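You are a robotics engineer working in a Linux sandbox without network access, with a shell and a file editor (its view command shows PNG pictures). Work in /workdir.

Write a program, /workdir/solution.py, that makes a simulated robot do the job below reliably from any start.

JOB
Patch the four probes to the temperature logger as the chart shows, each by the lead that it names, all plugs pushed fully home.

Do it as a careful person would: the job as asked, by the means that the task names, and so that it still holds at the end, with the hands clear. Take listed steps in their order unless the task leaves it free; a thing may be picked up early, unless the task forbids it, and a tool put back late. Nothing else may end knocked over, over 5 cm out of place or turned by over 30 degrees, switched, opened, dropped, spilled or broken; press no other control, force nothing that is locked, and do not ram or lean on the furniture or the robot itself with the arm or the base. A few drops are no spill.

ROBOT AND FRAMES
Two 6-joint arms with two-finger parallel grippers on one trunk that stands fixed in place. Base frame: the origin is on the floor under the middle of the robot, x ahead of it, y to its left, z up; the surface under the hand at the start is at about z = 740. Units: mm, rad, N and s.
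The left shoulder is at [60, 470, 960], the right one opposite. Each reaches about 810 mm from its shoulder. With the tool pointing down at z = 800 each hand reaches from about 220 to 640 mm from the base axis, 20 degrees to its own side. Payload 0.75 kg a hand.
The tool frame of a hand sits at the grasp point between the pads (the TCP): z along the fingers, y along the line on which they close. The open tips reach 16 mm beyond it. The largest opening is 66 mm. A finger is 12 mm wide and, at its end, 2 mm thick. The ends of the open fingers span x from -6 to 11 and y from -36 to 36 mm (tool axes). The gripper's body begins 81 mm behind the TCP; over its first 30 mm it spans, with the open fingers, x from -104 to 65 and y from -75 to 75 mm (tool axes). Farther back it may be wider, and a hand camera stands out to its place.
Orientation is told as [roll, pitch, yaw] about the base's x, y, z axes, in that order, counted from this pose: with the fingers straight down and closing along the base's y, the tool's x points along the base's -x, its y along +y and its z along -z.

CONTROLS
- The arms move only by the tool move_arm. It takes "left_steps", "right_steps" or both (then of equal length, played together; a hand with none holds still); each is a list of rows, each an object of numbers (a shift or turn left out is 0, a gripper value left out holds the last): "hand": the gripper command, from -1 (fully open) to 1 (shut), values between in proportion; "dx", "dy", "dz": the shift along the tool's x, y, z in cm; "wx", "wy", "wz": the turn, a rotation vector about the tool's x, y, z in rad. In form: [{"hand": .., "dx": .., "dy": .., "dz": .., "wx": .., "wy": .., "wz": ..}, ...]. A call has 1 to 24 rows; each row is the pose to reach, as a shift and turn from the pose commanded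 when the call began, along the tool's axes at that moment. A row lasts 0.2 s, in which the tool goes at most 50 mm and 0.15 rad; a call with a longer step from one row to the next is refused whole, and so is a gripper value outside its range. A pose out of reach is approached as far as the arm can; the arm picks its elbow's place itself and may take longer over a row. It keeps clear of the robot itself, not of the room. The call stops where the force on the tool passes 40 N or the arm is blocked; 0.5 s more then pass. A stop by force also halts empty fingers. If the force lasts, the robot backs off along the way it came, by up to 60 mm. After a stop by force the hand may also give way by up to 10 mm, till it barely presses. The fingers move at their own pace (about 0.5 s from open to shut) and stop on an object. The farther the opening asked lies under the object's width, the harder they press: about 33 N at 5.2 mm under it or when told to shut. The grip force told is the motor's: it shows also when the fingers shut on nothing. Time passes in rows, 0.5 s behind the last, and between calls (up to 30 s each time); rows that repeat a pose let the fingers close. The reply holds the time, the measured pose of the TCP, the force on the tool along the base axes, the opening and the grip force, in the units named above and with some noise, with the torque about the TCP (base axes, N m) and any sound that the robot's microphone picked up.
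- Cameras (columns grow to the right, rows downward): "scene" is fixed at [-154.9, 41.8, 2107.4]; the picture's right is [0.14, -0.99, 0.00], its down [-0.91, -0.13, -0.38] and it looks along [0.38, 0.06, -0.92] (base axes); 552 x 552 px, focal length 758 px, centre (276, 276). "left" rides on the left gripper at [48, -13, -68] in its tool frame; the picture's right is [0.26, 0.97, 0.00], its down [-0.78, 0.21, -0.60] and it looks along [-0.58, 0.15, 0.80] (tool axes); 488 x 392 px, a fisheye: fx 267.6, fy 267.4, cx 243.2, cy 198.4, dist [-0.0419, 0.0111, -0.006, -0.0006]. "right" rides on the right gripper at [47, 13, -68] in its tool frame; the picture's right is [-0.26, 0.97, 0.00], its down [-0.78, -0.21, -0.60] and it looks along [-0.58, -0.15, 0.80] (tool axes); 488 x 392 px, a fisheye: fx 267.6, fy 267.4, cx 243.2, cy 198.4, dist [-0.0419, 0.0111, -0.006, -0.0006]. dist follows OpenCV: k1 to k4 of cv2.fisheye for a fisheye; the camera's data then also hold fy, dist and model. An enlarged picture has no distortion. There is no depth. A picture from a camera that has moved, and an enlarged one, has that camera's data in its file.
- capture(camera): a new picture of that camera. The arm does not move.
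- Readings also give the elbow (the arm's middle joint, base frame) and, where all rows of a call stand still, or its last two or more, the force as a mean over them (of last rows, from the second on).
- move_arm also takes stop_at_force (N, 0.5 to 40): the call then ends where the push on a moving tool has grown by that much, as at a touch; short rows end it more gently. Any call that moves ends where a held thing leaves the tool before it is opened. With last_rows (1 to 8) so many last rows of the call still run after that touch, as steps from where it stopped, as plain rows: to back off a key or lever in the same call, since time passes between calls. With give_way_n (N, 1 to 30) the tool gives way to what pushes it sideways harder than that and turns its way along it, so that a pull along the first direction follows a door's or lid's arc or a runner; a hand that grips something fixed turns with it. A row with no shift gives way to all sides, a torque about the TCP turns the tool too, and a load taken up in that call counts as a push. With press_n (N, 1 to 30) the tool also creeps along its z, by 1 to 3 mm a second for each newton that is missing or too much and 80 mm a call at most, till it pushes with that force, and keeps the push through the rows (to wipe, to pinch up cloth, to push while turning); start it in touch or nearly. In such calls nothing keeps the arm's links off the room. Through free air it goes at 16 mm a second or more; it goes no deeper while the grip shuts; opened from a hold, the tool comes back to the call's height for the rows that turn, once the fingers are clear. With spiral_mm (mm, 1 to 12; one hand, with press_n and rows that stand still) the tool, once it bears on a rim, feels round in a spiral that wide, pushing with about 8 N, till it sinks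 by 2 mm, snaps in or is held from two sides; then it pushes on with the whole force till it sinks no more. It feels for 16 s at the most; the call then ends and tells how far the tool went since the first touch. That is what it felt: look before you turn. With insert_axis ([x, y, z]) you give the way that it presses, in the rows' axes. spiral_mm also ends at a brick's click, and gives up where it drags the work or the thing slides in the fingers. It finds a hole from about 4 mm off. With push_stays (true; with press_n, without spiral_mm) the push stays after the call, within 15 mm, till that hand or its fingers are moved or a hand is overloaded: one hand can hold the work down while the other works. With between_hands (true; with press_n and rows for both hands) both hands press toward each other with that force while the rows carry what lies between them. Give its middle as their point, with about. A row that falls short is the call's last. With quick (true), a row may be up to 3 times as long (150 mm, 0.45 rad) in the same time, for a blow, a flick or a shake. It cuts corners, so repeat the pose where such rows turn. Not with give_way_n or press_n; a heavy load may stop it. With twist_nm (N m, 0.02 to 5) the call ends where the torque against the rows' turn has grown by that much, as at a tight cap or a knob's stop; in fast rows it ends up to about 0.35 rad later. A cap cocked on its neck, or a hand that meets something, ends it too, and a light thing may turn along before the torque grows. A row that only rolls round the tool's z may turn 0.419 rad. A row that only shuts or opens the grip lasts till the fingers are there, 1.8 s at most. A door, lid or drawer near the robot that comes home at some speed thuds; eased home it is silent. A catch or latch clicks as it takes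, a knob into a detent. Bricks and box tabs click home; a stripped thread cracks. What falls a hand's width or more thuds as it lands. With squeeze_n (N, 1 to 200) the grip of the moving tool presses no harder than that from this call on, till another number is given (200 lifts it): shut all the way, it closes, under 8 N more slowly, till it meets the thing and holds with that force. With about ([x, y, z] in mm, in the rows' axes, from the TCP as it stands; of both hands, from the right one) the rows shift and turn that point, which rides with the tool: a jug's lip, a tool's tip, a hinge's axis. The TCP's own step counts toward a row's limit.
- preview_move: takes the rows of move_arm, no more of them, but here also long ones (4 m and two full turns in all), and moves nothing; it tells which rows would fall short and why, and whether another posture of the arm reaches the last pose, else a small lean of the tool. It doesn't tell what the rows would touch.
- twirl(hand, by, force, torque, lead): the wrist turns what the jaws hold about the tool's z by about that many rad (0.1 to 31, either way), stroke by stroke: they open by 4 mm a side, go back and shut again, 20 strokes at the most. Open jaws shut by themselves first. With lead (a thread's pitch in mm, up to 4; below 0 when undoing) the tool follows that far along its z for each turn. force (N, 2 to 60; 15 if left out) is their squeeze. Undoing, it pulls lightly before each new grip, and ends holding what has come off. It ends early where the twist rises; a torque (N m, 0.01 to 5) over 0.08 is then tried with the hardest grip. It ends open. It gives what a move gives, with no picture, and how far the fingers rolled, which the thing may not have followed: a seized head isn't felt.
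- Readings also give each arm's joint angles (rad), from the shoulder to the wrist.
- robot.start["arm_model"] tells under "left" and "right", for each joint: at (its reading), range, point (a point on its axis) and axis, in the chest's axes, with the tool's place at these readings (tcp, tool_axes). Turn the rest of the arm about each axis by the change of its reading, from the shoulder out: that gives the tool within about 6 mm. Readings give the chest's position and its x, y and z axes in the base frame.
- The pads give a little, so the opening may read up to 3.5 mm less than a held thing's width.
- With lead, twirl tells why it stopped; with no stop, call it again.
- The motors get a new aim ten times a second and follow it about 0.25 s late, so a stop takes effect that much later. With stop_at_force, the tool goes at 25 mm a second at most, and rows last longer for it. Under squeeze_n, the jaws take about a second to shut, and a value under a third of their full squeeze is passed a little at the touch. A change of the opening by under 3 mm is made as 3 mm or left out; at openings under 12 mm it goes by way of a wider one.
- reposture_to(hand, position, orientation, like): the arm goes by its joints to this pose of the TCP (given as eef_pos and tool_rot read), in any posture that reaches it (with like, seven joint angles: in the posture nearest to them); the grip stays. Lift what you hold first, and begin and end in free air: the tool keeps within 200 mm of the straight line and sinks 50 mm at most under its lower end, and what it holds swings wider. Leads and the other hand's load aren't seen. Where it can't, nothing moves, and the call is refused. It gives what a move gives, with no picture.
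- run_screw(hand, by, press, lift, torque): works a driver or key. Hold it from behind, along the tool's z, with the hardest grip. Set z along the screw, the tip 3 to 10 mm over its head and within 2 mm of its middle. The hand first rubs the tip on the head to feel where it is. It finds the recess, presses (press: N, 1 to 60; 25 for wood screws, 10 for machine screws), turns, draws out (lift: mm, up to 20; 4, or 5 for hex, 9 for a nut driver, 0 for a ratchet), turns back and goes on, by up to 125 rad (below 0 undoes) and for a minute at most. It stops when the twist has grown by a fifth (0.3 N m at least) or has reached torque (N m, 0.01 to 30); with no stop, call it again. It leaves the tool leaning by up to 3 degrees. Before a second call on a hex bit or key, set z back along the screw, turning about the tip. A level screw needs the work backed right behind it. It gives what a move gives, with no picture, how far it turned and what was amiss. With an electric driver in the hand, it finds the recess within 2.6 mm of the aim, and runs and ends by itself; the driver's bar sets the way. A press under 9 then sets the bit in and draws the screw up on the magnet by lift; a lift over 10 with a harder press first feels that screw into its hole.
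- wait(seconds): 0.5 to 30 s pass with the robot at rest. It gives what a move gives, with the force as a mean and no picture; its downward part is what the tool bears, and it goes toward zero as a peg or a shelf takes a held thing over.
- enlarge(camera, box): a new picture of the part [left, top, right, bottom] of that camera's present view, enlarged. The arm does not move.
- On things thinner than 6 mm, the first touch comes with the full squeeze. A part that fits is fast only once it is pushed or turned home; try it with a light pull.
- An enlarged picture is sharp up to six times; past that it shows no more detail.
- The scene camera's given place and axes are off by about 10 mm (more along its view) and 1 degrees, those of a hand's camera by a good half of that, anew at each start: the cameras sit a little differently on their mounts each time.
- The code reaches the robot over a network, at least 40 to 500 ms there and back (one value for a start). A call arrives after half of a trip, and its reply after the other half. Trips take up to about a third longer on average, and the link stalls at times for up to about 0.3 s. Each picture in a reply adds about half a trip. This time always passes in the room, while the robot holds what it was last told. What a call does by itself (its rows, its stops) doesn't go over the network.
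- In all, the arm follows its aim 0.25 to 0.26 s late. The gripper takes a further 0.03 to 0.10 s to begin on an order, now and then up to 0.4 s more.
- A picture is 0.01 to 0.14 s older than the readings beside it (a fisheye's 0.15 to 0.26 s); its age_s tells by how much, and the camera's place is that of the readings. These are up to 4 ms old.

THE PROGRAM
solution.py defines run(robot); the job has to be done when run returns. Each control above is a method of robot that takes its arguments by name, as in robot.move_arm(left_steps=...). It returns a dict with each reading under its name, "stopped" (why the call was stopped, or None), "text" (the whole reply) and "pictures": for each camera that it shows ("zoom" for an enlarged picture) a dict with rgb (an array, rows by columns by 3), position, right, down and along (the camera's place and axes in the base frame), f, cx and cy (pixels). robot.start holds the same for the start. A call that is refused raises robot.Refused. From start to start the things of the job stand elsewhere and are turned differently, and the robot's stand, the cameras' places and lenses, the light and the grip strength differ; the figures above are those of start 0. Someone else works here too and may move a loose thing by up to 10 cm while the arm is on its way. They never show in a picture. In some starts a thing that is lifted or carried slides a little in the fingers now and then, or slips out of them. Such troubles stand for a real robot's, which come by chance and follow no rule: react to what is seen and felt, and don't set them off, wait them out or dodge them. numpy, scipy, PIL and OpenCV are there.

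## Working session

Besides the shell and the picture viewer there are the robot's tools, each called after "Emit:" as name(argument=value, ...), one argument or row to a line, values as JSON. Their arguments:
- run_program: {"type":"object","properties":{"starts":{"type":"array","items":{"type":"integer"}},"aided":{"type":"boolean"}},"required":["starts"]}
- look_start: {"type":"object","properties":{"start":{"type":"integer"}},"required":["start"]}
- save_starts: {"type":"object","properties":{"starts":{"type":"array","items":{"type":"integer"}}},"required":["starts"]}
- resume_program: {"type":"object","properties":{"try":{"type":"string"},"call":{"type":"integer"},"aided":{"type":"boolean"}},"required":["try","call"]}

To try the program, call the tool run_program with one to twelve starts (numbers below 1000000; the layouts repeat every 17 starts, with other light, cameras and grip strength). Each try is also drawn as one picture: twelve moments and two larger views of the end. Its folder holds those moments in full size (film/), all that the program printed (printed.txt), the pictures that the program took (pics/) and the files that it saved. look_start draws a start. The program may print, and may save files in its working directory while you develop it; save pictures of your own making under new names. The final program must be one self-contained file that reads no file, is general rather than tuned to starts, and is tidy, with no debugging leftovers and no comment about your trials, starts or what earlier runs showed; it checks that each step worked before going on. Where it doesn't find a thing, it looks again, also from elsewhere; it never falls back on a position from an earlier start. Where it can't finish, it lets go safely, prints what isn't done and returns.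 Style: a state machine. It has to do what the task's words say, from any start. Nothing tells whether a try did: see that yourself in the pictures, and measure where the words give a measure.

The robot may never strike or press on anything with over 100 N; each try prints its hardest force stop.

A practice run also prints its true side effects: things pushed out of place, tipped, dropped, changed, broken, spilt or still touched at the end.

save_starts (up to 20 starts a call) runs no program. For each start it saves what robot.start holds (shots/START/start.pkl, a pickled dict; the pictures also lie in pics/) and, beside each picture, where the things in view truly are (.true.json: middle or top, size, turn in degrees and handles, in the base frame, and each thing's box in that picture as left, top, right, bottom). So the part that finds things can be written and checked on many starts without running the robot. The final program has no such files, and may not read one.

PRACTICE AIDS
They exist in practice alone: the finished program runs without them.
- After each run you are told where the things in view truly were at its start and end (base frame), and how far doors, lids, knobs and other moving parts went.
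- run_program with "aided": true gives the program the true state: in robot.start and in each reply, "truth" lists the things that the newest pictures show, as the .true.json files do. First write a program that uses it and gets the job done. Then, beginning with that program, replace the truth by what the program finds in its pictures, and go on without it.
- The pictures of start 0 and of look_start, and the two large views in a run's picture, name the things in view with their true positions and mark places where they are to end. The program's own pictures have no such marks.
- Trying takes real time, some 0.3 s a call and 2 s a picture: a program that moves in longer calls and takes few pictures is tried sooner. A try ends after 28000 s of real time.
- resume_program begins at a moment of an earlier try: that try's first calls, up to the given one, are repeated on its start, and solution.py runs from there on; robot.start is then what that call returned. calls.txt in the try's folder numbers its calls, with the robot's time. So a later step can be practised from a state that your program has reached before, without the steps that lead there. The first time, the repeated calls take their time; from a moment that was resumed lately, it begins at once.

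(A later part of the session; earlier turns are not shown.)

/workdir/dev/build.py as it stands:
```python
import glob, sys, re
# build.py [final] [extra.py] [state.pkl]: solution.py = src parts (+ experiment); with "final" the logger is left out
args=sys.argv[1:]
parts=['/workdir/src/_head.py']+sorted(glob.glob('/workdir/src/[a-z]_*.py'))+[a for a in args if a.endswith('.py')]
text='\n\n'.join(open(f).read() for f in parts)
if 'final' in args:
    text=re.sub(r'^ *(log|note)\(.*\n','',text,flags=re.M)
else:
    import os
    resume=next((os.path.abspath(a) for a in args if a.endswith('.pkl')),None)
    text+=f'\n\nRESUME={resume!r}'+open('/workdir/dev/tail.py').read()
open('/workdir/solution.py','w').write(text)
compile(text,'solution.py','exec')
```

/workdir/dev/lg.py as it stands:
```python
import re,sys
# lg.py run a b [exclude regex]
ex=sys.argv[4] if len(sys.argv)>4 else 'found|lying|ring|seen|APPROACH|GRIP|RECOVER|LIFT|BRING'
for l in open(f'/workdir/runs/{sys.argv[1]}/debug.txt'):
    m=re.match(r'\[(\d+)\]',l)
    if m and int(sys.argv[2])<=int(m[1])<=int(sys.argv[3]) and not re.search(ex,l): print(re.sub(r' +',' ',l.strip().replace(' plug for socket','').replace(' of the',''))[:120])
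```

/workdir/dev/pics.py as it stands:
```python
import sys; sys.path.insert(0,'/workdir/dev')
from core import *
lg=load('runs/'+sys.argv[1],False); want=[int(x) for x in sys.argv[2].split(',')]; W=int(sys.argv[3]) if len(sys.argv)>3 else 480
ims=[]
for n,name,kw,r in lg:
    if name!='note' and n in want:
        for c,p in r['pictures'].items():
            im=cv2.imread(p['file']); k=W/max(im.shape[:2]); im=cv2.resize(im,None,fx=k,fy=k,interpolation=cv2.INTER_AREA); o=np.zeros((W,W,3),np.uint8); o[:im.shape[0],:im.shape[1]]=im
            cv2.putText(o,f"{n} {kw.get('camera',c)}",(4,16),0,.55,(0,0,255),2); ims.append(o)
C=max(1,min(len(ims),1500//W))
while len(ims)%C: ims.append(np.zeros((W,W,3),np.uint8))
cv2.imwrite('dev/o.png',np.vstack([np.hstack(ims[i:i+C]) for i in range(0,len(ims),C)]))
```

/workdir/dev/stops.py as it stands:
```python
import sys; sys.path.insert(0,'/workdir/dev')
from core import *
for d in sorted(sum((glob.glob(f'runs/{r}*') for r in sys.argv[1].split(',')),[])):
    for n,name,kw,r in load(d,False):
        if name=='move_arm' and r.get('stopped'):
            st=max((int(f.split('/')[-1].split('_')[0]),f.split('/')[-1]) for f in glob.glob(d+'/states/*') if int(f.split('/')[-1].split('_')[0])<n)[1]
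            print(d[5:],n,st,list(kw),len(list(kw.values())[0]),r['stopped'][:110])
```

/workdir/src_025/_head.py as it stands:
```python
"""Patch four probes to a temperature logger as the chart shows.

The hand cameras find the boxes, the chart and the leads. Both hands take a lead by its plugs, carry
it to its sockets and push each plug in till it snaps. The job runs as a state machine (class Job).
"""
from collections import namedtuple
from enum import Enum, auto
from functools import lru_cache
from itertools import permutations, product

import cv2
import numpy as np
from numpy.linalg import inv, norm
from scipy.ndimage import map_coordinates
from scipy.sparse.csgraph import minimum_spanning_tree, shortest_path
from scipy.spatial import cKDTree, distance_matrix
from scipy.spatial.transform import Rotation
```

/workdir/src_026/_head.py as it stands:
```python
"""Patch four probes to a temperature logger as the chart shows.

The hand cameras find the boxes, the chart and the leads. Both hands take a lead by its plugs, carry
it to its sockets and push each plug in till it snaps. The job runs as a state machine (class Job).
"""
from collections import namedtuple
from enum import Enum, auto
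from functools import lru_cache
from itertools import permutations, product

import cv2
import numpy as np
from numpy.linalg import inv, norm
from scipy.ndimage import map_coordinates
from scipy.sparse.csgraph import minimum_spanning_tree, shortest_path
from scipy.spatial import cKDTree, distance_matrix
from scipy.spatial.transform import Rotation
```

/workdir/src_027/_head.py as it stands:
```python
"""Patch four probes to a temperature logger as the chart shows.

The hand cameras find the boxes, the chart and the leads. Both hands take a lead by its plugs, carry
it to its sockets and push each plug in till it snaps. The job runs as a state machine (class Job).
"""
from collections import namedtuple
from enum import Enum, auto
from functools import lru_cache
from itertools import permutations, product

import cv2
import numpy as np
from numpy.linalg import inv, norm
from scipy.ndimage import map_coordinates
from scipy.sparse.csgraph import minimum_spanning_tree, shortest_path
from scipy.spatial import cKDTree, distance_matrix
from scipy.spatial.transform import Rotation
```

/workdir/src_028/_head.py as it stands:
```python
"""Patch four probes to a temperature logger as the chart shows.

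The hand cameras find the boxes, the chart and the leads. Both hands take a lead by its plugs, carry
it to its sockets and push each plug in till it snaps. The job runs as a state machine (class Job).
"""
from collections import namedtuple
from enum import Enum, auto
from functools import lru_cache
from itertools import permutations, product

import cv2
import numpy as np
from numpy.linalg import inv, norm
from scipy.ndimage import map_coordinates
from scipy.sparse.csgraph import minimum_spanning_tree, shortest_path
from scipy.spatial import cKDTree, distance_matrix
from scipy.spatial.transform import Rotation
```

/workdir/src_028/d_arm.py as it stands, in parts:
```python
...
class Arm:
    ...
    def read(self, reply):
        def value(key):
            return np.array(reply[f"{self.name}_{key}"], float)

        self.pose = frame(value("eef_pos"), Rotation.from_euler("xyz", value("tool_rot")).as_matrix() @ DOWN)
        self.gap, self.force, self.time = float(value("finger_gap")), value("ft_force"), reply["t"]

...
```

Emit:
run_program(
  starts=[1056,1057,1058,1060,1061,1062,1063,1064,1065,1066,1067,1068],
)

```text
start 1056: the program ran to its end; ended at 655 s after 451 calls; force stops 0; side effects: none; picture: runs/029_start1056/film.png
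truly, at the start (base frame, mm): yellow lead middle [377.0, 152.0, 745.0]; yellow plug middle [406.0, 416.0, 747.0], turned -162.0 degrees; yellow plug middle [370.0, -110.0, 750.0], turned -15.0 degrees; red lead middle [260.0, -16.0, 743.0]; red plug middle [227.0, 252.0, 747.0], turned -152.0 degrees; red plug middle [293.0, -283.0, 747.0], turned -127.0 degrees; blue lead middle [395.0, -35.0, 743.0]; blue plug middle [458.0, 226.0, 747.0], turned -81.0 degrees; blue plug middle [331.0, -296.0, 747.0], turned -65.0 degrees; green lead middle [375.0, 152.0, 744.0]; green plug middle [331.0, 419.0, 747.0], turned 74.0 degrees; green plug middle [419.0, -114.0, 747.0], turned -121.0 degrees
truly, at the end (base frame, mm): yellow lead middle [371.0, 105.0, 762.0]; yellow plug middle [467.0, 308.0, 785.0], turned -120.0 degrees; yellow plug middle [467.0, -92.0, 786.0], turned -11.0 degrees; red lead middle [343.0, 103.0, 761.0]; red plug middle [468.0, 253.0, 785.0], turned 38.0 degrees; red plug middle [467.0, 19.0, 786.0], turned -77.0 degrees; blue lead middle [369.0, 39.0, 757.0]; blue plug middle [468.0, 197.0, 785.0], turned 170.0 degrees; blue plug middle [467.0, -149.0, 786.0], turned -10.0 degrees; green lead middle [358.0, 70.0, 761.0]; green plug middle [468.0, 141.0, 785.0], turned -140.0 degrees; green plug middle [467.0, -37.0, 786.0], turned -7.0 degrees
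chart: probe 1 - yellow - CH 3, probe 2 - red - CH 1, probe 3 - blue - CH 4, probe 4 - green - CH 2
align: the red plug for socket 1 of the logger does not line up with its socket
all eight plugs are home

start 1057: the program ran to its end; ended at 520 s after 384 calls; force stops 0; side effects: none; picture: runs/029_start1057/film.png
truly, at the start (base frame, mm): yellow lead middle [344.0, -22.0, 743.0]; yellow plug middle [349.0, 248.0, 747.0], turned -31.0 degrees; yellow plug middle [340.0, -291.0, 747.0], turned -38.0 degrees; red lead middle [302.0, 129.0, 743.0]; red plug middle [344.0, 395.0, 747.0], turned 19.0 degrees; red plug middle [260.0, -138.0, 747.0], turned -99.0 degrees; blue lead middle [406.0, 62.0, 743.0]; blue plug middle [391.0, 331.0, 747.0], turned -23.0 degrees; blue plug middle [422.0, -207.0, 747.0], turned -113.0 degrees; green lead middle [251.0, -11.0, 743.0]; green plug middle [226.0, 258.0, 747.0], turned -159.0 degrees; green plug middle [276.0, -279.0, 747.0], turned 25.0 degrees; patch chart middle [729.0, 61.0, 903.0], turned -87.0 degrees
truly, at the end (base frame, mm): yellow lead middle [375.0, 106.0, 765.0]; yellow plug middle [467.0, 309.0, 786.0], turned -158.0 degrees; yellow plug middle [467.0, -93.0, 786.0], turned -21.0 degrees; red lead middle [338.0, 148.0, 760.0]; red plug middle [467.0, 253.0, 785.0], turned 178.0 degrees; red plug middle [468.0, 19.0, 785.0], turned -68.0 degrees; blue lead middle [359.0, 18.0, 758.0]; blue plug middle [467.0, 197.0, 785.0], turned -146.0 degrees; blue plug middle [468.0, -149.0, 785.0], turned -44.0 degrees; green lead middle [333.0, 67.0, 761.0]; green plug middle [468.0, 141.0, 785.0], turned -172.0 degrees; green plug middle [468.0, -37.0, 786.0], turned -1.0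 degrees
chart: probe 1 - yellow - CH 3, probe 2 - red - CH 1, probe 3 - blue - CH 4, probe 4 - green - CH 2
all eight plugs are home

start 1058: the program ran to its end; ended at 603 s after 422 calls; force stops 0; side effects: none; picture: runs/029_start1058/film.png
truly, at the start (base frame, mm): yellow lead middle [451.0, 21.0, 743.0]; yellow plug middle [448.0, 291.0, 747.0], turned -30.0 degrees; yellow plug middle [454.0, -249.0, 747.0], turned -36.0 degrees; red lead middle [305.0, -62.0, 743.0]; red plug middle [328.0, 206.0, 747.0], turned -164.0 degrees; red plug middle [281.0, -331.0, 747.0], turned -139.0 degrees; blue lead middle [411.0, 88.0, 743.0]; blue plug middle [404.0, 358.0, 747.0], turned -25.0 degrees; blue plug middle [417.0, -182.0, 747.0], turned -115.0 degrees; green lead middle [288.0, 27.0, 743.0]; green plug middle [297.0, 297.0, 747.0], turned -110.0 degrees; green plug middle [278.0, -242.0, 747.0], turned -78.0 degrees
truly, at the end (base frame, mm): yellow lead middle [379.0, 55.0, 759.0]; yellow plug middle [468.0, 259.0, 785.0], turned -23.0 degrees; yellow plug middle [468.0, -143.0, 786.0], turned 8.0 degrees; red lead middle [338.0, 100.0, 760.0]; red plug middle [468.0, 203.0, 785.0], turned -100.0 degrees; red plug middle [467.0, -31.0, 786.0], turned 4.0 degrees; blue lead middle [357.0, -32.0, 759.0]; blue plug middle [468.0, 147.0, 785.0], turned -86.0 degrees; blue plug middle [468.0, -199.0, 786.0], turned -20.0 degrees; green lead middle [334.0, 22.0, 759.0]; green plug middle [468.0, 91.0, 785.0], turned -41.0 degrees; green plug middle [468.0, -87.0, 785.0], turned -8.0 degrees
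chart: probe 1 - yellow - CH 3, probe 2 - red - CH 1, probe 3 - blue - CH 4, probe 4 - green - CH 2
align: the green plug for socket 2 of the logger does not line up with its socket
all eight plugs are home

start 1060: the program ran to its end; ended at 572 s after 479 calls; force stops 0; side effects: none; picture: runs/029_start1060/film.png
truly, at the start (base frame, mm): yellow lead middle [513.0, 185.0, 743.0]; yellow plug middle [527.0, 454.0, 747.0], turned -33.0 degrees; yellow plug middle [498.0, -84.0, 747.0], turned -40.0 degrees; red lead middle [361.0, 181.0, 743.0]; red plug middle [413.0, 446.0, 747.0], turned 180.0 degrees; red plug middle [309.0, -84.0, 747.0], turned -14.0 degrees; blue lead middle [374.0, 78.0, 743.0]; blue plug middle [371.0, 347.0, 747.0], turned -90.0 degrees; blue plug middle [377.0, -192.0, 747.0], turned 28.0 degrees; green lead middle [270.0, 25.0, 743.0]; green plug middle [272.0, 295.0, 747.0], turned -109.0 degrees; green plug middle [267.0, -245.0, 747.0], turned -77.0 degrees
truly, at the end (base frame, mm): yellow lead middle [428.0, 156.0, 760.0]; yellow plug middle [518.0, 359.0, 785.0], turned -107.0 degrees; yellow plug middle [518.0, -43.0, 786.0], turned -48.0 degrees; red lead middle [387.0, 190.0, 762.0]; red plug middle [518.0, 303.0, 785.0], turned 178.0 degrees; red plug middle [518.0, 69.0, 786.0], turned 4.0 degrees; blue lead middle [407.0, 69.0, 759.0]; blue plug middle [518.0, 247.0, 785.0], turned -141.0 degrees; blue plug middle [518.0, -99.0, 785.0], turned 9.0 degrees; green lead middle [383.0, 120.0, 760.0]; green plug middle [517.0, 191.0, 785.0], turned 146.0 degrees; green plug middle [518.0, 13.0, 785.0], turned -91.0 degrees
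chart: probe 1 - yellow - CH 3, probe 2 - red - CH 1, probe 3 - blue - CH 4, probe 4 - green - CH 2
grip: the blue cord lies over the yellow plug for socket 3 of the logger
align: the yellow plug for socket 1 of the probe box does not line up with its socket
align: the yellow plug for socket 3 of the logger does not line up with its socket
all eight plugs are home

start 1061: the program ran to its end; ended at 582 s after 418 calls; force stops 0; side effects: none; picture: runs/029_start1061/film.png
truly, at the start (base frame, mm): yellow lead middle [350.0, 39.0, 744.0]; yellow plug middle [358.0, 308.0, 747.0], turned 45.0 degrees; yellow plug middle [347.0, -230.0, 747.0], turned -92.0 degrees; red lead middle [345.0, -55.0, 744.0]; red plug middle [396.0, 205.0, 747.0], turned 75.0 degrees; red plug middle [327.0, -323.0, 747.0], turned -68.0 degrees; blue lead middle [501.0, 30.0, 743.0]; blue plug middle [500.0, 299.0, 747.0], turned -26.0 degrees; blue plug middle [501.0, -240.0, 747.0], turned -116.0 degrees; green lead middle [412.0, -16.0, 743.0]; green plug middle [429.0, 254.0, 747.0], turned -129.0 degrees; green plug middle [394.0, -285.0, 747.0], turned -116.0 degrees
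truly, at the end (base frame, mm): yellow lead middle [430.0, 116.0, 770.0]; yellow plug middle [518.0, 308.0, 785.0], turned 123.0 degrees; yellow plug middle [518.0, -93.0, 786.0], turned -8.0 degrees; red lead middle [429.0, 71.0, 769.0]; red plug middle [518.0, 253.0, 785.0], turned 33.0 degrees; red plug middle [518.0, 19.0, 785.0], turned -87.0 degrees; blue lead middle [408.0, 18.0, 759.0]; blue plug middle [518.0, 197.0, 785.0], turned 84.0 degrees; blue plug middle [517.0, -149.0, 785.0], turned 89.0 degrees; green lead middle [386.0, 47.0, 756.0]; green plug middle [518.0, 141.0, 785.0], turned 29.0 degrees; green plug middle [518.0, -37.0, 785.0], turned -67.0 degrees
chart: probe 1 - yellow - CH 3, probe 2 - red - CH 1, probe 3 - blue - CH 4, probe 4 - green - CH 2
align: the green plug for socket 2 of the logger does not line up with its socket
align: the green plug for socket 2 of the logger does not line up with its socket
all eight plugs are home

start 1062: the program ran to its end; ended at 553 s after 488 calls; force stops 1, the hardest at 41 N; side effects: none; picture: runs/029_start1062/film.png
truly, at the start (base frame, mm): yellow lead middle [394.0, 99.0, 744.0]; yellow plug middle [399.0, 367.0, 747.0], turned -165.0 degrees; yellow plug middle [396.0, -168.0, 749.0], turned 6.0 degrees; red lead middle [225.0, -38.0, 743.0]; red plug middle [227.0, 232.0, 747.0], turned -160.0 degrees; red plug middle [222.0, -308.0, 747.0], turned -134.0 degrees; blue lead middle [383.0, -24.0, 744.0]; blue plug middle [367.0, 246.0, 747.0], turned 11.0 degrees; blue plug middle [403.0, -293.0, 747.0], turned -89.0 degrees; green lead middle [300.0, -58.0, 743.0]; green plug middle [275.0, 211.0, 747.0], turned -103.0 degrees; green plug middle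 [325.0, -326.0, 747.0], turned -71.0 degrees; patch chart middle [705.0, 80.0, 903.0], turned -88.0 degrees
truly, at the end (base frame, mm): yellow lead middle [327.0, 53.0, 760.0]; yellow plug middle [418.0, 259.0, 785.0], turned -143.0 degrees; yellow plug middle [417.0, -143.0, 786.0], turned -10.0 degrees; red lead middle [294.0, 52.0, 761.0]; red plug middle [418.0, 203.0, 785.0], turned 175.0 degrees; red plug middle [417.0, -31.0, 785.0], turned 28.0 degrees; blue lead middle [318.0, -16.0, 758.0]; blue plug middle [418.0, 147.0, 785.0], turned -72.0 degrees; blue plug middle [417.0, -199.0, 786.0], turned -3.0 degrees; green lead middle [283.0, 14.0, 758.0]; green plug middle [418.0, 91.0, 785.0], turned -79.0 degrees; green plug middle [418.0, -87.0, 785.0], turned 11.0 degrees
chart: probe 1 - yellow - CH 3, probe 2 - red - CH 1, probe 3 - blue - CH 4, probe 4 - green - CH 2
grip: the fingers did not close on the yellow plug for socket 3 of the logger alone
grip: a move was stopped (stopped in row 2 (left hand): the force on the tool passed its limit at 41 N (the readings are from after the stop); the commanded pose is now the measured one)
all eight plugs are home

start 1063: the program ran to its end; ended at 522 s after 421 calls; force stops 0; side effects: none; picture: runs/029_start1063/film.png
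truly, at the start (base frame, mm): yellow lead middle [428.0, -108.0, 744.0]; yellow plug middle [480.0, 149.0, 747.0], turned -132.0 degrees; yellow plug middle [370.0, -364.0, 747.0], turned -93.0 degrees; red lead middle [387.0, -106.0, 744.0]; red plug middle [375.0, 154.0, 747.0], turned -115.0 degrees; red plug middle [419.0, -366.0, 747.0], turned -7.0 degrees; blue lead middle [447.0, -11.0, 743.0]; blue plug middle [435.0, 259.0, 747.0], turned -31.0 degrees; blue plug middle [464.0, -280.0, 747.0], turned -44.0 degrees; green lead middle [317.0, 7.0, 743.0]; green plug middle [290.0, 276.0, 747.0], turned -114.0 degrees; green plug middle [344.0, -261.0, 747.0], turned -96.0 degrees
truly, at the end (base frame, mm): yellow lead middle [425.0, 7.0, 763.0]; yellow plug middle [518.0, 209.0, 785.0], turned -143.0 degrees; yellow plug middle [517.0, -193.0, 786.0], turned 13.0 degrees; red lead middle [390.0, 48.0, 758.0]; red plug middle [518.0, 153.0, 785.0], turned -172.0 degrees; red plug middle [518.0, -81.0, 785.0], turned 26.0 degrees; blue lead middle [408.0, -82.0, 758.0]; blue plug middle [518.0, 97.0, 785.0], turned -109.0 degrees; blue plug middle [517.0, -249.0, 785.0], turned 26.0 degrees; green lead middle [382.0, -33.0, 760.0]; green plug middle [518.0, 41.0, 785.0], turned -87.0 degrees; green plug middle [518.0, -137.0, 785.0], turned 55.0 degrees
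chart: probe 1 - yellow - CH 3, probe 2 - red - CH 1, probe 3 - blue - CH 4, probe 4 - green - CH 2
align: the yellow plug for socket 3 of the logger does not line up with its socket
align: the green plug for socket 4 of the probe box does not line up with its socket
all eight plugs are home

start 1064: the program ran to its end; ended at 583 s after 422 calls; force stops 0; side effects: none; picture: runs/029_start1064/film.png
truly, at the start (base frame, mm): yellow lead middle [356.0, 132.0, 744.0]; yellow plug middle [392.0, 398.0, 747.0], turned 66.0 degrees; yellow plug middle [264.0, -119.0, 747.0], turned -80.0 degrees; red lead middle [349.0, -81.0, 743.0]; red plug middle [331.0, 185.0, 747.0], turned -78.0 degrees; red plug middle [355.0, -348.0, 747.0], turned -162.0 degrees; blue lead middle [321.0, -17.0, 743.0]; blue plug middle [272.0, 248.0, 747.0], turned -55.0 degrees; blue plug middle [372.0, -282.0, 747.0], turned -79.0 degrees; green lead middle [233.0, -80.0, 743.0]; green plug middle [219.0, 190.0, 747.0], turned -104.0 degrees; green plug middle [247.0, -349.0, 747.0], turned -71.0 degrees; patch chart middle [715.0, 128.0, 903.0], turned -85.0 degrees
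truly, at the end (base frame, mm): yellow lead middle [378.0, 56.0, 760.0]; yellow plug middle [468.0, 259.0, 785.0], turned -146.0 degrees; yellow plug middle [467.0, -143.0, 786.0], turned -15.0 degrees; red lead middle [338.0, 89.0, 759.0]; red plug middle [468.0, 203.0, 785.0], turned -164.0 degrees; red plug middle [468.0, -31.0, 786.0], turned 16.0 degrees; blue lead middle [358.0, -31.0, 758.0]; blue plug middle [468.0, 147.0, 785.0], turned -32.0 degrees; blue plug middle [468.0, -199.0, 785.0], turned -7.0 degrees; green lead middle [342.0, 41.0, 761.0]; green plug middle [468.0, 91.0, 785.0], turned 107.0 degrees; green plug middle [468.0, -87.0, 785.0], turned -76.0 degrees
chart: probe 1 - yellow - CH 3, probe 2 - red - CH 1, probe 3 - blue - CH 4, probe 4 - green - CH 2
align: the yellow plug for socket 3 of the logger does not line up with its socket
all eight plugs are home

start 1065: the program ran to its end; ended at 556 s after 492 calls; force stops 0; side effects: none; picture: runs/029_start1065/film.png
truly, at the start (base frame, mm): yellow lead middle [400.0, 233.0, 743.0]; yellow plug middle [404.0, 502.0, 747.0], turned -7.0 degrees; yellow plug middle [395.0, -37.0, 747.0], turned 18.0 degrees; red lead middle [211.0, 91.0, 743.0]; red plug middle [212.0, 360.0, 747.0], turned -160.0 degrees; red plug middle [209.0, -179.0, 747.0], turned -134.0 degrees; blue lead middle [305.0, -50.0, 744.0]; blue plug middle [383.0, 209.0, 749.0], turned -24.0 degrees; blue plug middle [251.0, -314.0, 747.0], turned 153.0 degrees; green lead middle [351.0, 147.0, 743.0]; green plug middle [381.0, 414.0, 747.0], turned 6.0 degrees; green plug middle [326.0, -121.0, 747.0], turned -119.0 degrees; patch chart middle [674.0, 124.0, 903.0], turned -85.0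 degrees
truly, at the end (base frame, mm): yellow lead middle [328.0, 107.0, 760.0]; yellow plug middle [417.0, 309.0, 785.0], turned -158.0 degrees; yellow plug middle [417.0, -93.0, 786.0], turned -7.0 degrees; red lead middle [287.0, 148.0, 762.0]; red plug middle [418.0, 253.0, 785.0], turned 145.0 degrees; red plug middle [417.0, 19.0, 786.0], turned -6.0 degrees; blue lead middle [307.0, 19.0, 760.0]; blue plug middle [418.0, 197.0, 785.0], turned 120.0 degrees; blue plug middle [417.0, -148.0, 786.0], turned 18.0 degrees; green lead middle [284.0, 71.0, 760.0]; green plug middle [418.0, 141.0, 785.0], turned 108.0 degrees; green plug middle [417.0, -37.0, 786.0], turned -8.0 degrees
chart: probe 1 - yellow - CH 3, probe 2 - red - CH 1, probe 3 - blue - CH 4, probe 4 - green - CH 2
all eight plugs are home

start 1066: the program ran to its end; ended at 483 s after 439 calls; force stops 0; side effects: none; picture: runs/029_start1066/film.png
truly, at the start (base frame, mm): yellow lead middle [413.0, 72.0, 743.0]; yellow plug middle [407.0, 341.0, 747.0], turned -87.0 degrees; yellow plug middle [418.0, -197.0, 747.0], turned 7.0 degrees; red lead middle [372.0, -35.0, 744.0]; red plug middle [365.0, 233.0, 747.0], turned -31.0 degrees; red plug middle [383.0, -304.0, 747.0], turned -127.0 degrees; blue lead middle [493.0, 102.0, 743.0]; blue plug middle [531.0, 369.0, 747.0], turned -34.0 degrees; blue plug middle [455.0, -165.0, 747.0], turned -124.0 degrees; green lead middle [404.0, 142.0, 743.0]; green plug middle [458.0, 406.0, 747.0], turned 83.0 degrees; green plug middle [348.0, -122.0, 747.0], turned 39.0 degrees
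truly, at the end (base frame, mm): yellow lead middle [429.0, 51.0, 760.0]; yellow plug middle [518.0, 259.0, 785.0], turned -157.0 degrees; yellow plug middle [517.0, -143.0, 786.0], turned -6.0 degrees; red lead middle [397.0, 63.0, 761.0]; red plug middle [517.0, 203.0, 785.0], turned -148.0 degrees; red plug middle [517.0, -31.0, 786.0], turned -61.0 degrees; blue lead middle [413.0, -9.0, 761.0]; blue plug middle [518.0, 147.0, 785.0], turned 161.0 degrees; blue plug middle [517.0, -199.0, 786.0], turned 9.0 degrees; green lead middle [383.0, 19.0, 762.0]; green plug middle [518.0, 91.0, 785.0], turned -135.0 degrees; green plug middle [517.0, -87.0, 786.0], turned -7.0 degrees
chart: probe 1 - yellow - CH 3, probe 2 - red - CH 1, probe 3 - blue - CH 4, probe 4 - green - CH 2
align: the red plug for socket 1 of the logger does not line up with its socket
align: the green plug for socket 2 of the logger does not line up with its socket
all eight plugs are home

start 1067: the program ran to its end; ended at 778 s after 674 calls; force stops 1, the hardest at 40 N; side effects: none; picture: runs/029_start1067/film.png
truly, at the start (base frame, mm): yellow lead middle [510.0, 249.0, 744.0]; yellow plug middle [567.0, 513.0, 747.0], turned 155.0 degrees; yellow plug middle [433.0, -10.0, 747.0], turned -107.0 degrees; red lead middle [357.0, 141.0, 743.0]; red plug middle [351.0, 410.0, 747.0], turned -158.0 degrees; red plug middle [364.0, -129.0, 747.0], turned -132.0 degrees; blue lead middle [417.0, 48.0, 743.0]; blue plug middle [438.0, 317.0, 747.0], turned -18.0 degrees; blue plug middle [397.0, -221.0, 747.0], turned -134.0 degrees; green lead middle [460.0, 117.0, 743.0]; green plug middle [480.0, 386.0, 747.0], turned -119.0 degrees; green plug middle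 [439.0, -152.0, 747.0], turned 71.0 degrees
truly, at the end (base frame, mm): yellow lead middle [476.0, 207.0, 760.0]; yellow plug middle [568.0, 409.0, 785.0], turned -76.0 degrees; yellow plug middle [567.0, 7.0, 786.0], turned -87.0 degrees; red lead middle [437.0, 249.0, 762.0]; red plug middle [567.0, 353.0, 785.0], turned 167.0 degrees; red plug middle [567.0, 119.0, 786.0], turned 5.0 degrees; blue lead middle [457.0, 120.0, 759.0]; blue plug middle [568.0, 297.0, 785.0], turned 48.0 degrees; blue plug middle [568.0, -49.0, 785.0], turned -87.0 degrees; green lead middle [435.0, 163.0, 761.0]; green plug middle [568.0, 241.0, 785.0], turned -100.0 degrees; green plug middle [568.0, 63.0, 785.0], turned 81.0 degrees
chart: probe 1 - yellow - CH 3, probe 2 - red - CH 1, probe 3 - blue - CH 4, probe 4 - green - CH 2
align: the yellow plug for socket 3 of the logger has shifted in the fingers
grip: the fingers did not close on the green plug for socket 2 of the logger alone
grip: the fingers did not close on the green plug for socket 2 of the logger alone
align: the blue plug for socket 4 of the logger does not line up with its socket
all eight plugs are home

start 1068: the program ran to its end; ended at 528 s after 415 calls; force stops 0; side effects: none; picture: runs/029_start1068/film.png
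truly, at the start (base frame, mm): yellow lead middle [361.0, 58.0, 743.0]; yellow plug middle [369.0, 328.0, 747.0], turned -32.0 degrees; yellow plug middle [353.0, -212.0, 747.0], turned -39.0 degrees; red lead middle [238.0, -107.0, 743.0]; red plug middle [252.0, 162.0, 747.0], turned -142.0 degrees; red plug middle [224.0, -376.0, 747.0], turned -144.0 degrees; blue lead middle [447.0, -31.0, 743.0]; blue plug middle [442.0, 239.0, 747.0], turned -25.0 degrees; blue plug middle [452.0, -301.0, 747.0], turned -115.0 degrees; green lead middle [283.0, 59.0, 743.0]; green plug middle [262.0, 328.0, 747.0], turned 179.0 degrees; green plug middle [303.0, -210.0, 747.0], turned -94.0 degrees; patch chart middle [730.0, 165.0, 903.0], turned -82.0 degrees
truly, at the end (base frame, mm): yellow lead middle [375.0, 57.0, 764.0]; yellow plug middle [468.0, 259.0, 785.0], turned -159.0 degrees; yellow plug middle [467.0, -143.0, 786.0], turned 18.0 degrees; red lead middle [337.0, 99.0, 762.0]; red plug middle [468.0, 203.0, 785.0], turned 45.0 degrees; red plug middle [467.0, -31.0, 786.0], turned -8.0 degrees; blue lead middle [358.0, -33.0, 758.0]; blue plug middle [468.0, 147.0, 785.0], turned 166.0 degrees; blue plug middle [467.0, -199.0, 786.0], turned -2.0 degrees; green lead middle [333.0, 19.0, 760.0]; green plug middle [468.0, 91.0, 785.0], turned -119.0 degrees; green plug middle [467.0, -87.0, 786.0], turned 10.0 degrees
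chart: probe 1 - yellow - CH 3, probe 2 - red - CH 1, probe 3 - blue - CH 4, probe 4 - green - CH 2
align: the green plug for socket 2 of the logger does not line up with its socket
all eight plugs are home
```

```bash
cd /workdir && for r in 024 025 026 027 028 029; do echo $r $(cat runs/${r}_*/printed.txt | grep -c "line up"); done; python3 - <<'E'
import glob,re,numpy as np
for d in sorted(glob.glob('runs/029_start*')):
    L=open(d+'/debug.txt').read().split('\n'); tips=[]
    for l in L:
        if '] ALIGN' in l: tips=[]; n=l.split(']')[0]
        if '] tip' in l: tips.append(re.findall(r'\[([^\]]*)\]',l)[1])
        if 'line up' in l: print(d[9:],n,' | '.join(re.sub(' +',' ',t) for t in tips))
E
python3 dev/stops.py 029 | cut -c1-120
```

```text
024 0
025 18
026 3
027 7
028 2
029 13
start1056 [125 -25.2 3.7 7.6 | -13. -0.9 1.8 | -10.2 -0.6 -1.8 | -5.4 0.1 -1.4 | -3.4 -1.1 -3.4
start1058 [98 -22.3 -0.4 3.8 | -15.1 0.8 1.9 | -7.8 1.2 0.1 | -4.1 0.8 0.6 | -3.5 -2.9 -3. 
start1060 [106 -21.4 0.1 7.  | -15.8 0. 0.7 | -8.2 0.3 0.1 | -5.8 -0.4 -1.1 | -1.6 -2.8 0.5
start1060 [185 -25.4 3.9 6.5 | -12.8 0.1 1.6 | -8.8 -0.1 1.3 | -5.4 0.3 -1.2 | -1.1 3. -0.1
start1061 [205 -21.2 1. 7.9 | -16.7 0.3 -0.8 | -9.6 -0.9 -1.4 | -4. -1. -0. | 0.1 4.8 1.6
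start1061 [220 -25.5 3.4 5.6 | -13.4 -1.2 0.1 | -9. 1.2 1.3 | -4.8 -1.3 -2.7 | -1.5 -2.4 -1. 
start1063 [273 -22.4 4.3 7.7 | -15.8 -1.5 -0.1 | -9.5 1. 0.7 | -4.3 1. 1.4 | -3. -1.8 -2.2
start1063 [340 -21.1 -1.9 8.2 | -16.6 2.5 -2.1 | -8.7 -0. -1.9 | -3.2 0.2 0.9 | -2.5 -0.5 -2.1
start1064 [199 -22.6 3.9 6.8 | -17.1 0.2 0.3 | -8.5 0.3 -0.1 | -4.3 0.9 0.5 | -2.2 -1.7 -1.9
start1066 [97 -23.8 6.3 8.1 | -16.1 -2.3 -1.9 | -8.1 1.9 1.6 | -2. 0.9 0.6 | -4.7 -0.6 -5. 
start1066 [385 -21.3 1.1 7.1 | -14.8 -0.6 1.3 | -8.3 0.7 0.4 | -4.4 -0.9 -2.5 | 0.6 3.3 3. 
start1067 [524 -20. 4.3 9.  | -14.7 -1.5 0.9 | -7.5 0.6 0.6 | -2.6 1.3 2.1 | -2.2 1.4 2.2
start1068 [280 -20.7 3.7 7.7 | -13.5 -0. -0.1 | -8.5 0.2 1.  | -3.8 0.6 0.9 | -0.1 2.1 1.6
029_start1062 389 382_grip.pkl ['left_steps'] 2 stopped in row 2 (left hand): the force on the tool passed its limit at 
029_start1067 70 67_lay_down.pkl ['right_steps'] 2 stopped in row 1 (right hand): the force on the tool passed its limit
```

```bash
cd /workdir && python3 dev/lg.py 029_start1067 48 74 'found|ring|seen|room|press' | cut -c1-110; echo; python3 dev/lg.py 029_start1062 378 392 'found|ring|seen|room|press' | cut -c1-110; python3 dev/pics.py 029_start1062 381,385,387 370
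```

```text
[48] skew right 1.0 112 [ 1.3 2.9 -0.4] [ 22.2 -21.4 -17.4]
[50] skew right 0.99 168 [ 1.5 3.2 -0.5] [ 16.8 -32.3 -5.3]
[50] SURVEY None
[55] ranks [('y', 0, 0, 1, 0, 2), ('g', 0, 0, 1, 1, 0), ('r', 0, 0, 1, 0, 2), ('b', 0, 0, 1, 0, 1)]
[55] APPROACH None
[58] lying [434.5 -10.2 737.1] [ 2.3 -1.7 -110.1]
[58] drift [ -8.7 -10. -10.7]
[58] grip [ 2.5 0. -3.9] [180. 0. -22.9] 25.0 12.0 149.52
[59] GRIP the yellow 3 logger
[60] lying [433.6 -5. 740.1] [ 4.2 -0.1 -109.6]
[63] lying [434.6 -2.5 739.5] [ 6.2 -0.2 -109. ]
[63] off [ 3.3 -0.8 -20.7]
[64] at [-0.3 -2.6 -5.6] [ -8.6 -12.2 8.5]
[65] gap 13.3
[67] held [-0.8 0.1 11.8] [ -3.3 5. -28.7] -0.02 13.3
[67] LAY_DOWN the yellow 3 logger
[69] laid [ 478. -199.2 745.9] [-6.3 -4.4 19.9]
[72] LIFT None
[72] BRING None
[72] SURVEY None

[378] ranks [('y', 0, 0, 1, 0, 0)]
[378] APPROACH None
[381] lying [391.2 318.7 743.6] [ 1.4 -1.5 80.2]
[381] drift [-3.1 -2. -5.4]
[381] grip [-2.6 -0.4 -1.6] [-14.3 -11.5 -22.9] 28.86 3.08 47.31
[382] GRIP the yellow 1 probe box
[383] lying [393.9 320.6 743.7] [ 3.6 -2.5 80.8]
[386] lying [394.8 320. 744.4] [ 3.4 -2.5 80.9]
[386] off [ -0.5 0.6 -19.5]
[387] pre [ 0.6 1.7 -5.1] [-13.8 3.8 21.5]
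[389] SETBACK a move was stopped (stopped in row 2 (left hand): the force on the tool passed its limit at 41 N
[389] RECOVER the yellow 1 probe box
[392] LIFT None
[392] BRING None
[392] SURVEY None
```

View /workdir/dev/o.png

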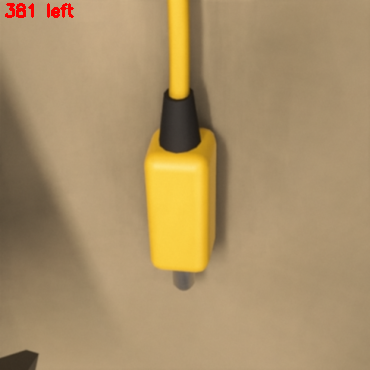

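```bash
cd /workdir && ls && python3 dev/build.py final && wc solution.py && awk 'length>120' solution.py | head; grep -n "log(\|note(" solution.py | head; python3 -m pyflakes solution.py 2>&1 | head
```

```text
dev
pics
runs
shots
solution.py
src
src_016
src_018
src_019
src_020
src_021
src_023
src_025
src_026
src_027
src_028
start0
v.png
  2057  13257 103394 solution.py
715:    image, outline = 100 * np.log(smooth(view.rgb, 0.7) + 30), finger_outline(view.gap)
730:    image = np.log(smooth(view.rgb.mean(-1), 0.8) + 20)
739:    likeness[shown] *= (np.median(circle(14), 0) > np.log(20 + 66)) == pale
754:    image = 100 * np.log(smooth(view.rgb, 0.8) + 30)
763:    outline, image = socket_outline(index, pale), 100 * np.log(smooth(view.rgb, 0.8) + 30)
1517:                _, rough = best_shift(view, 100 * np.log(view.rgb + 30), socket_outline(end.index, end.pale), end.box,
python3.13: No module named pyflakes
```

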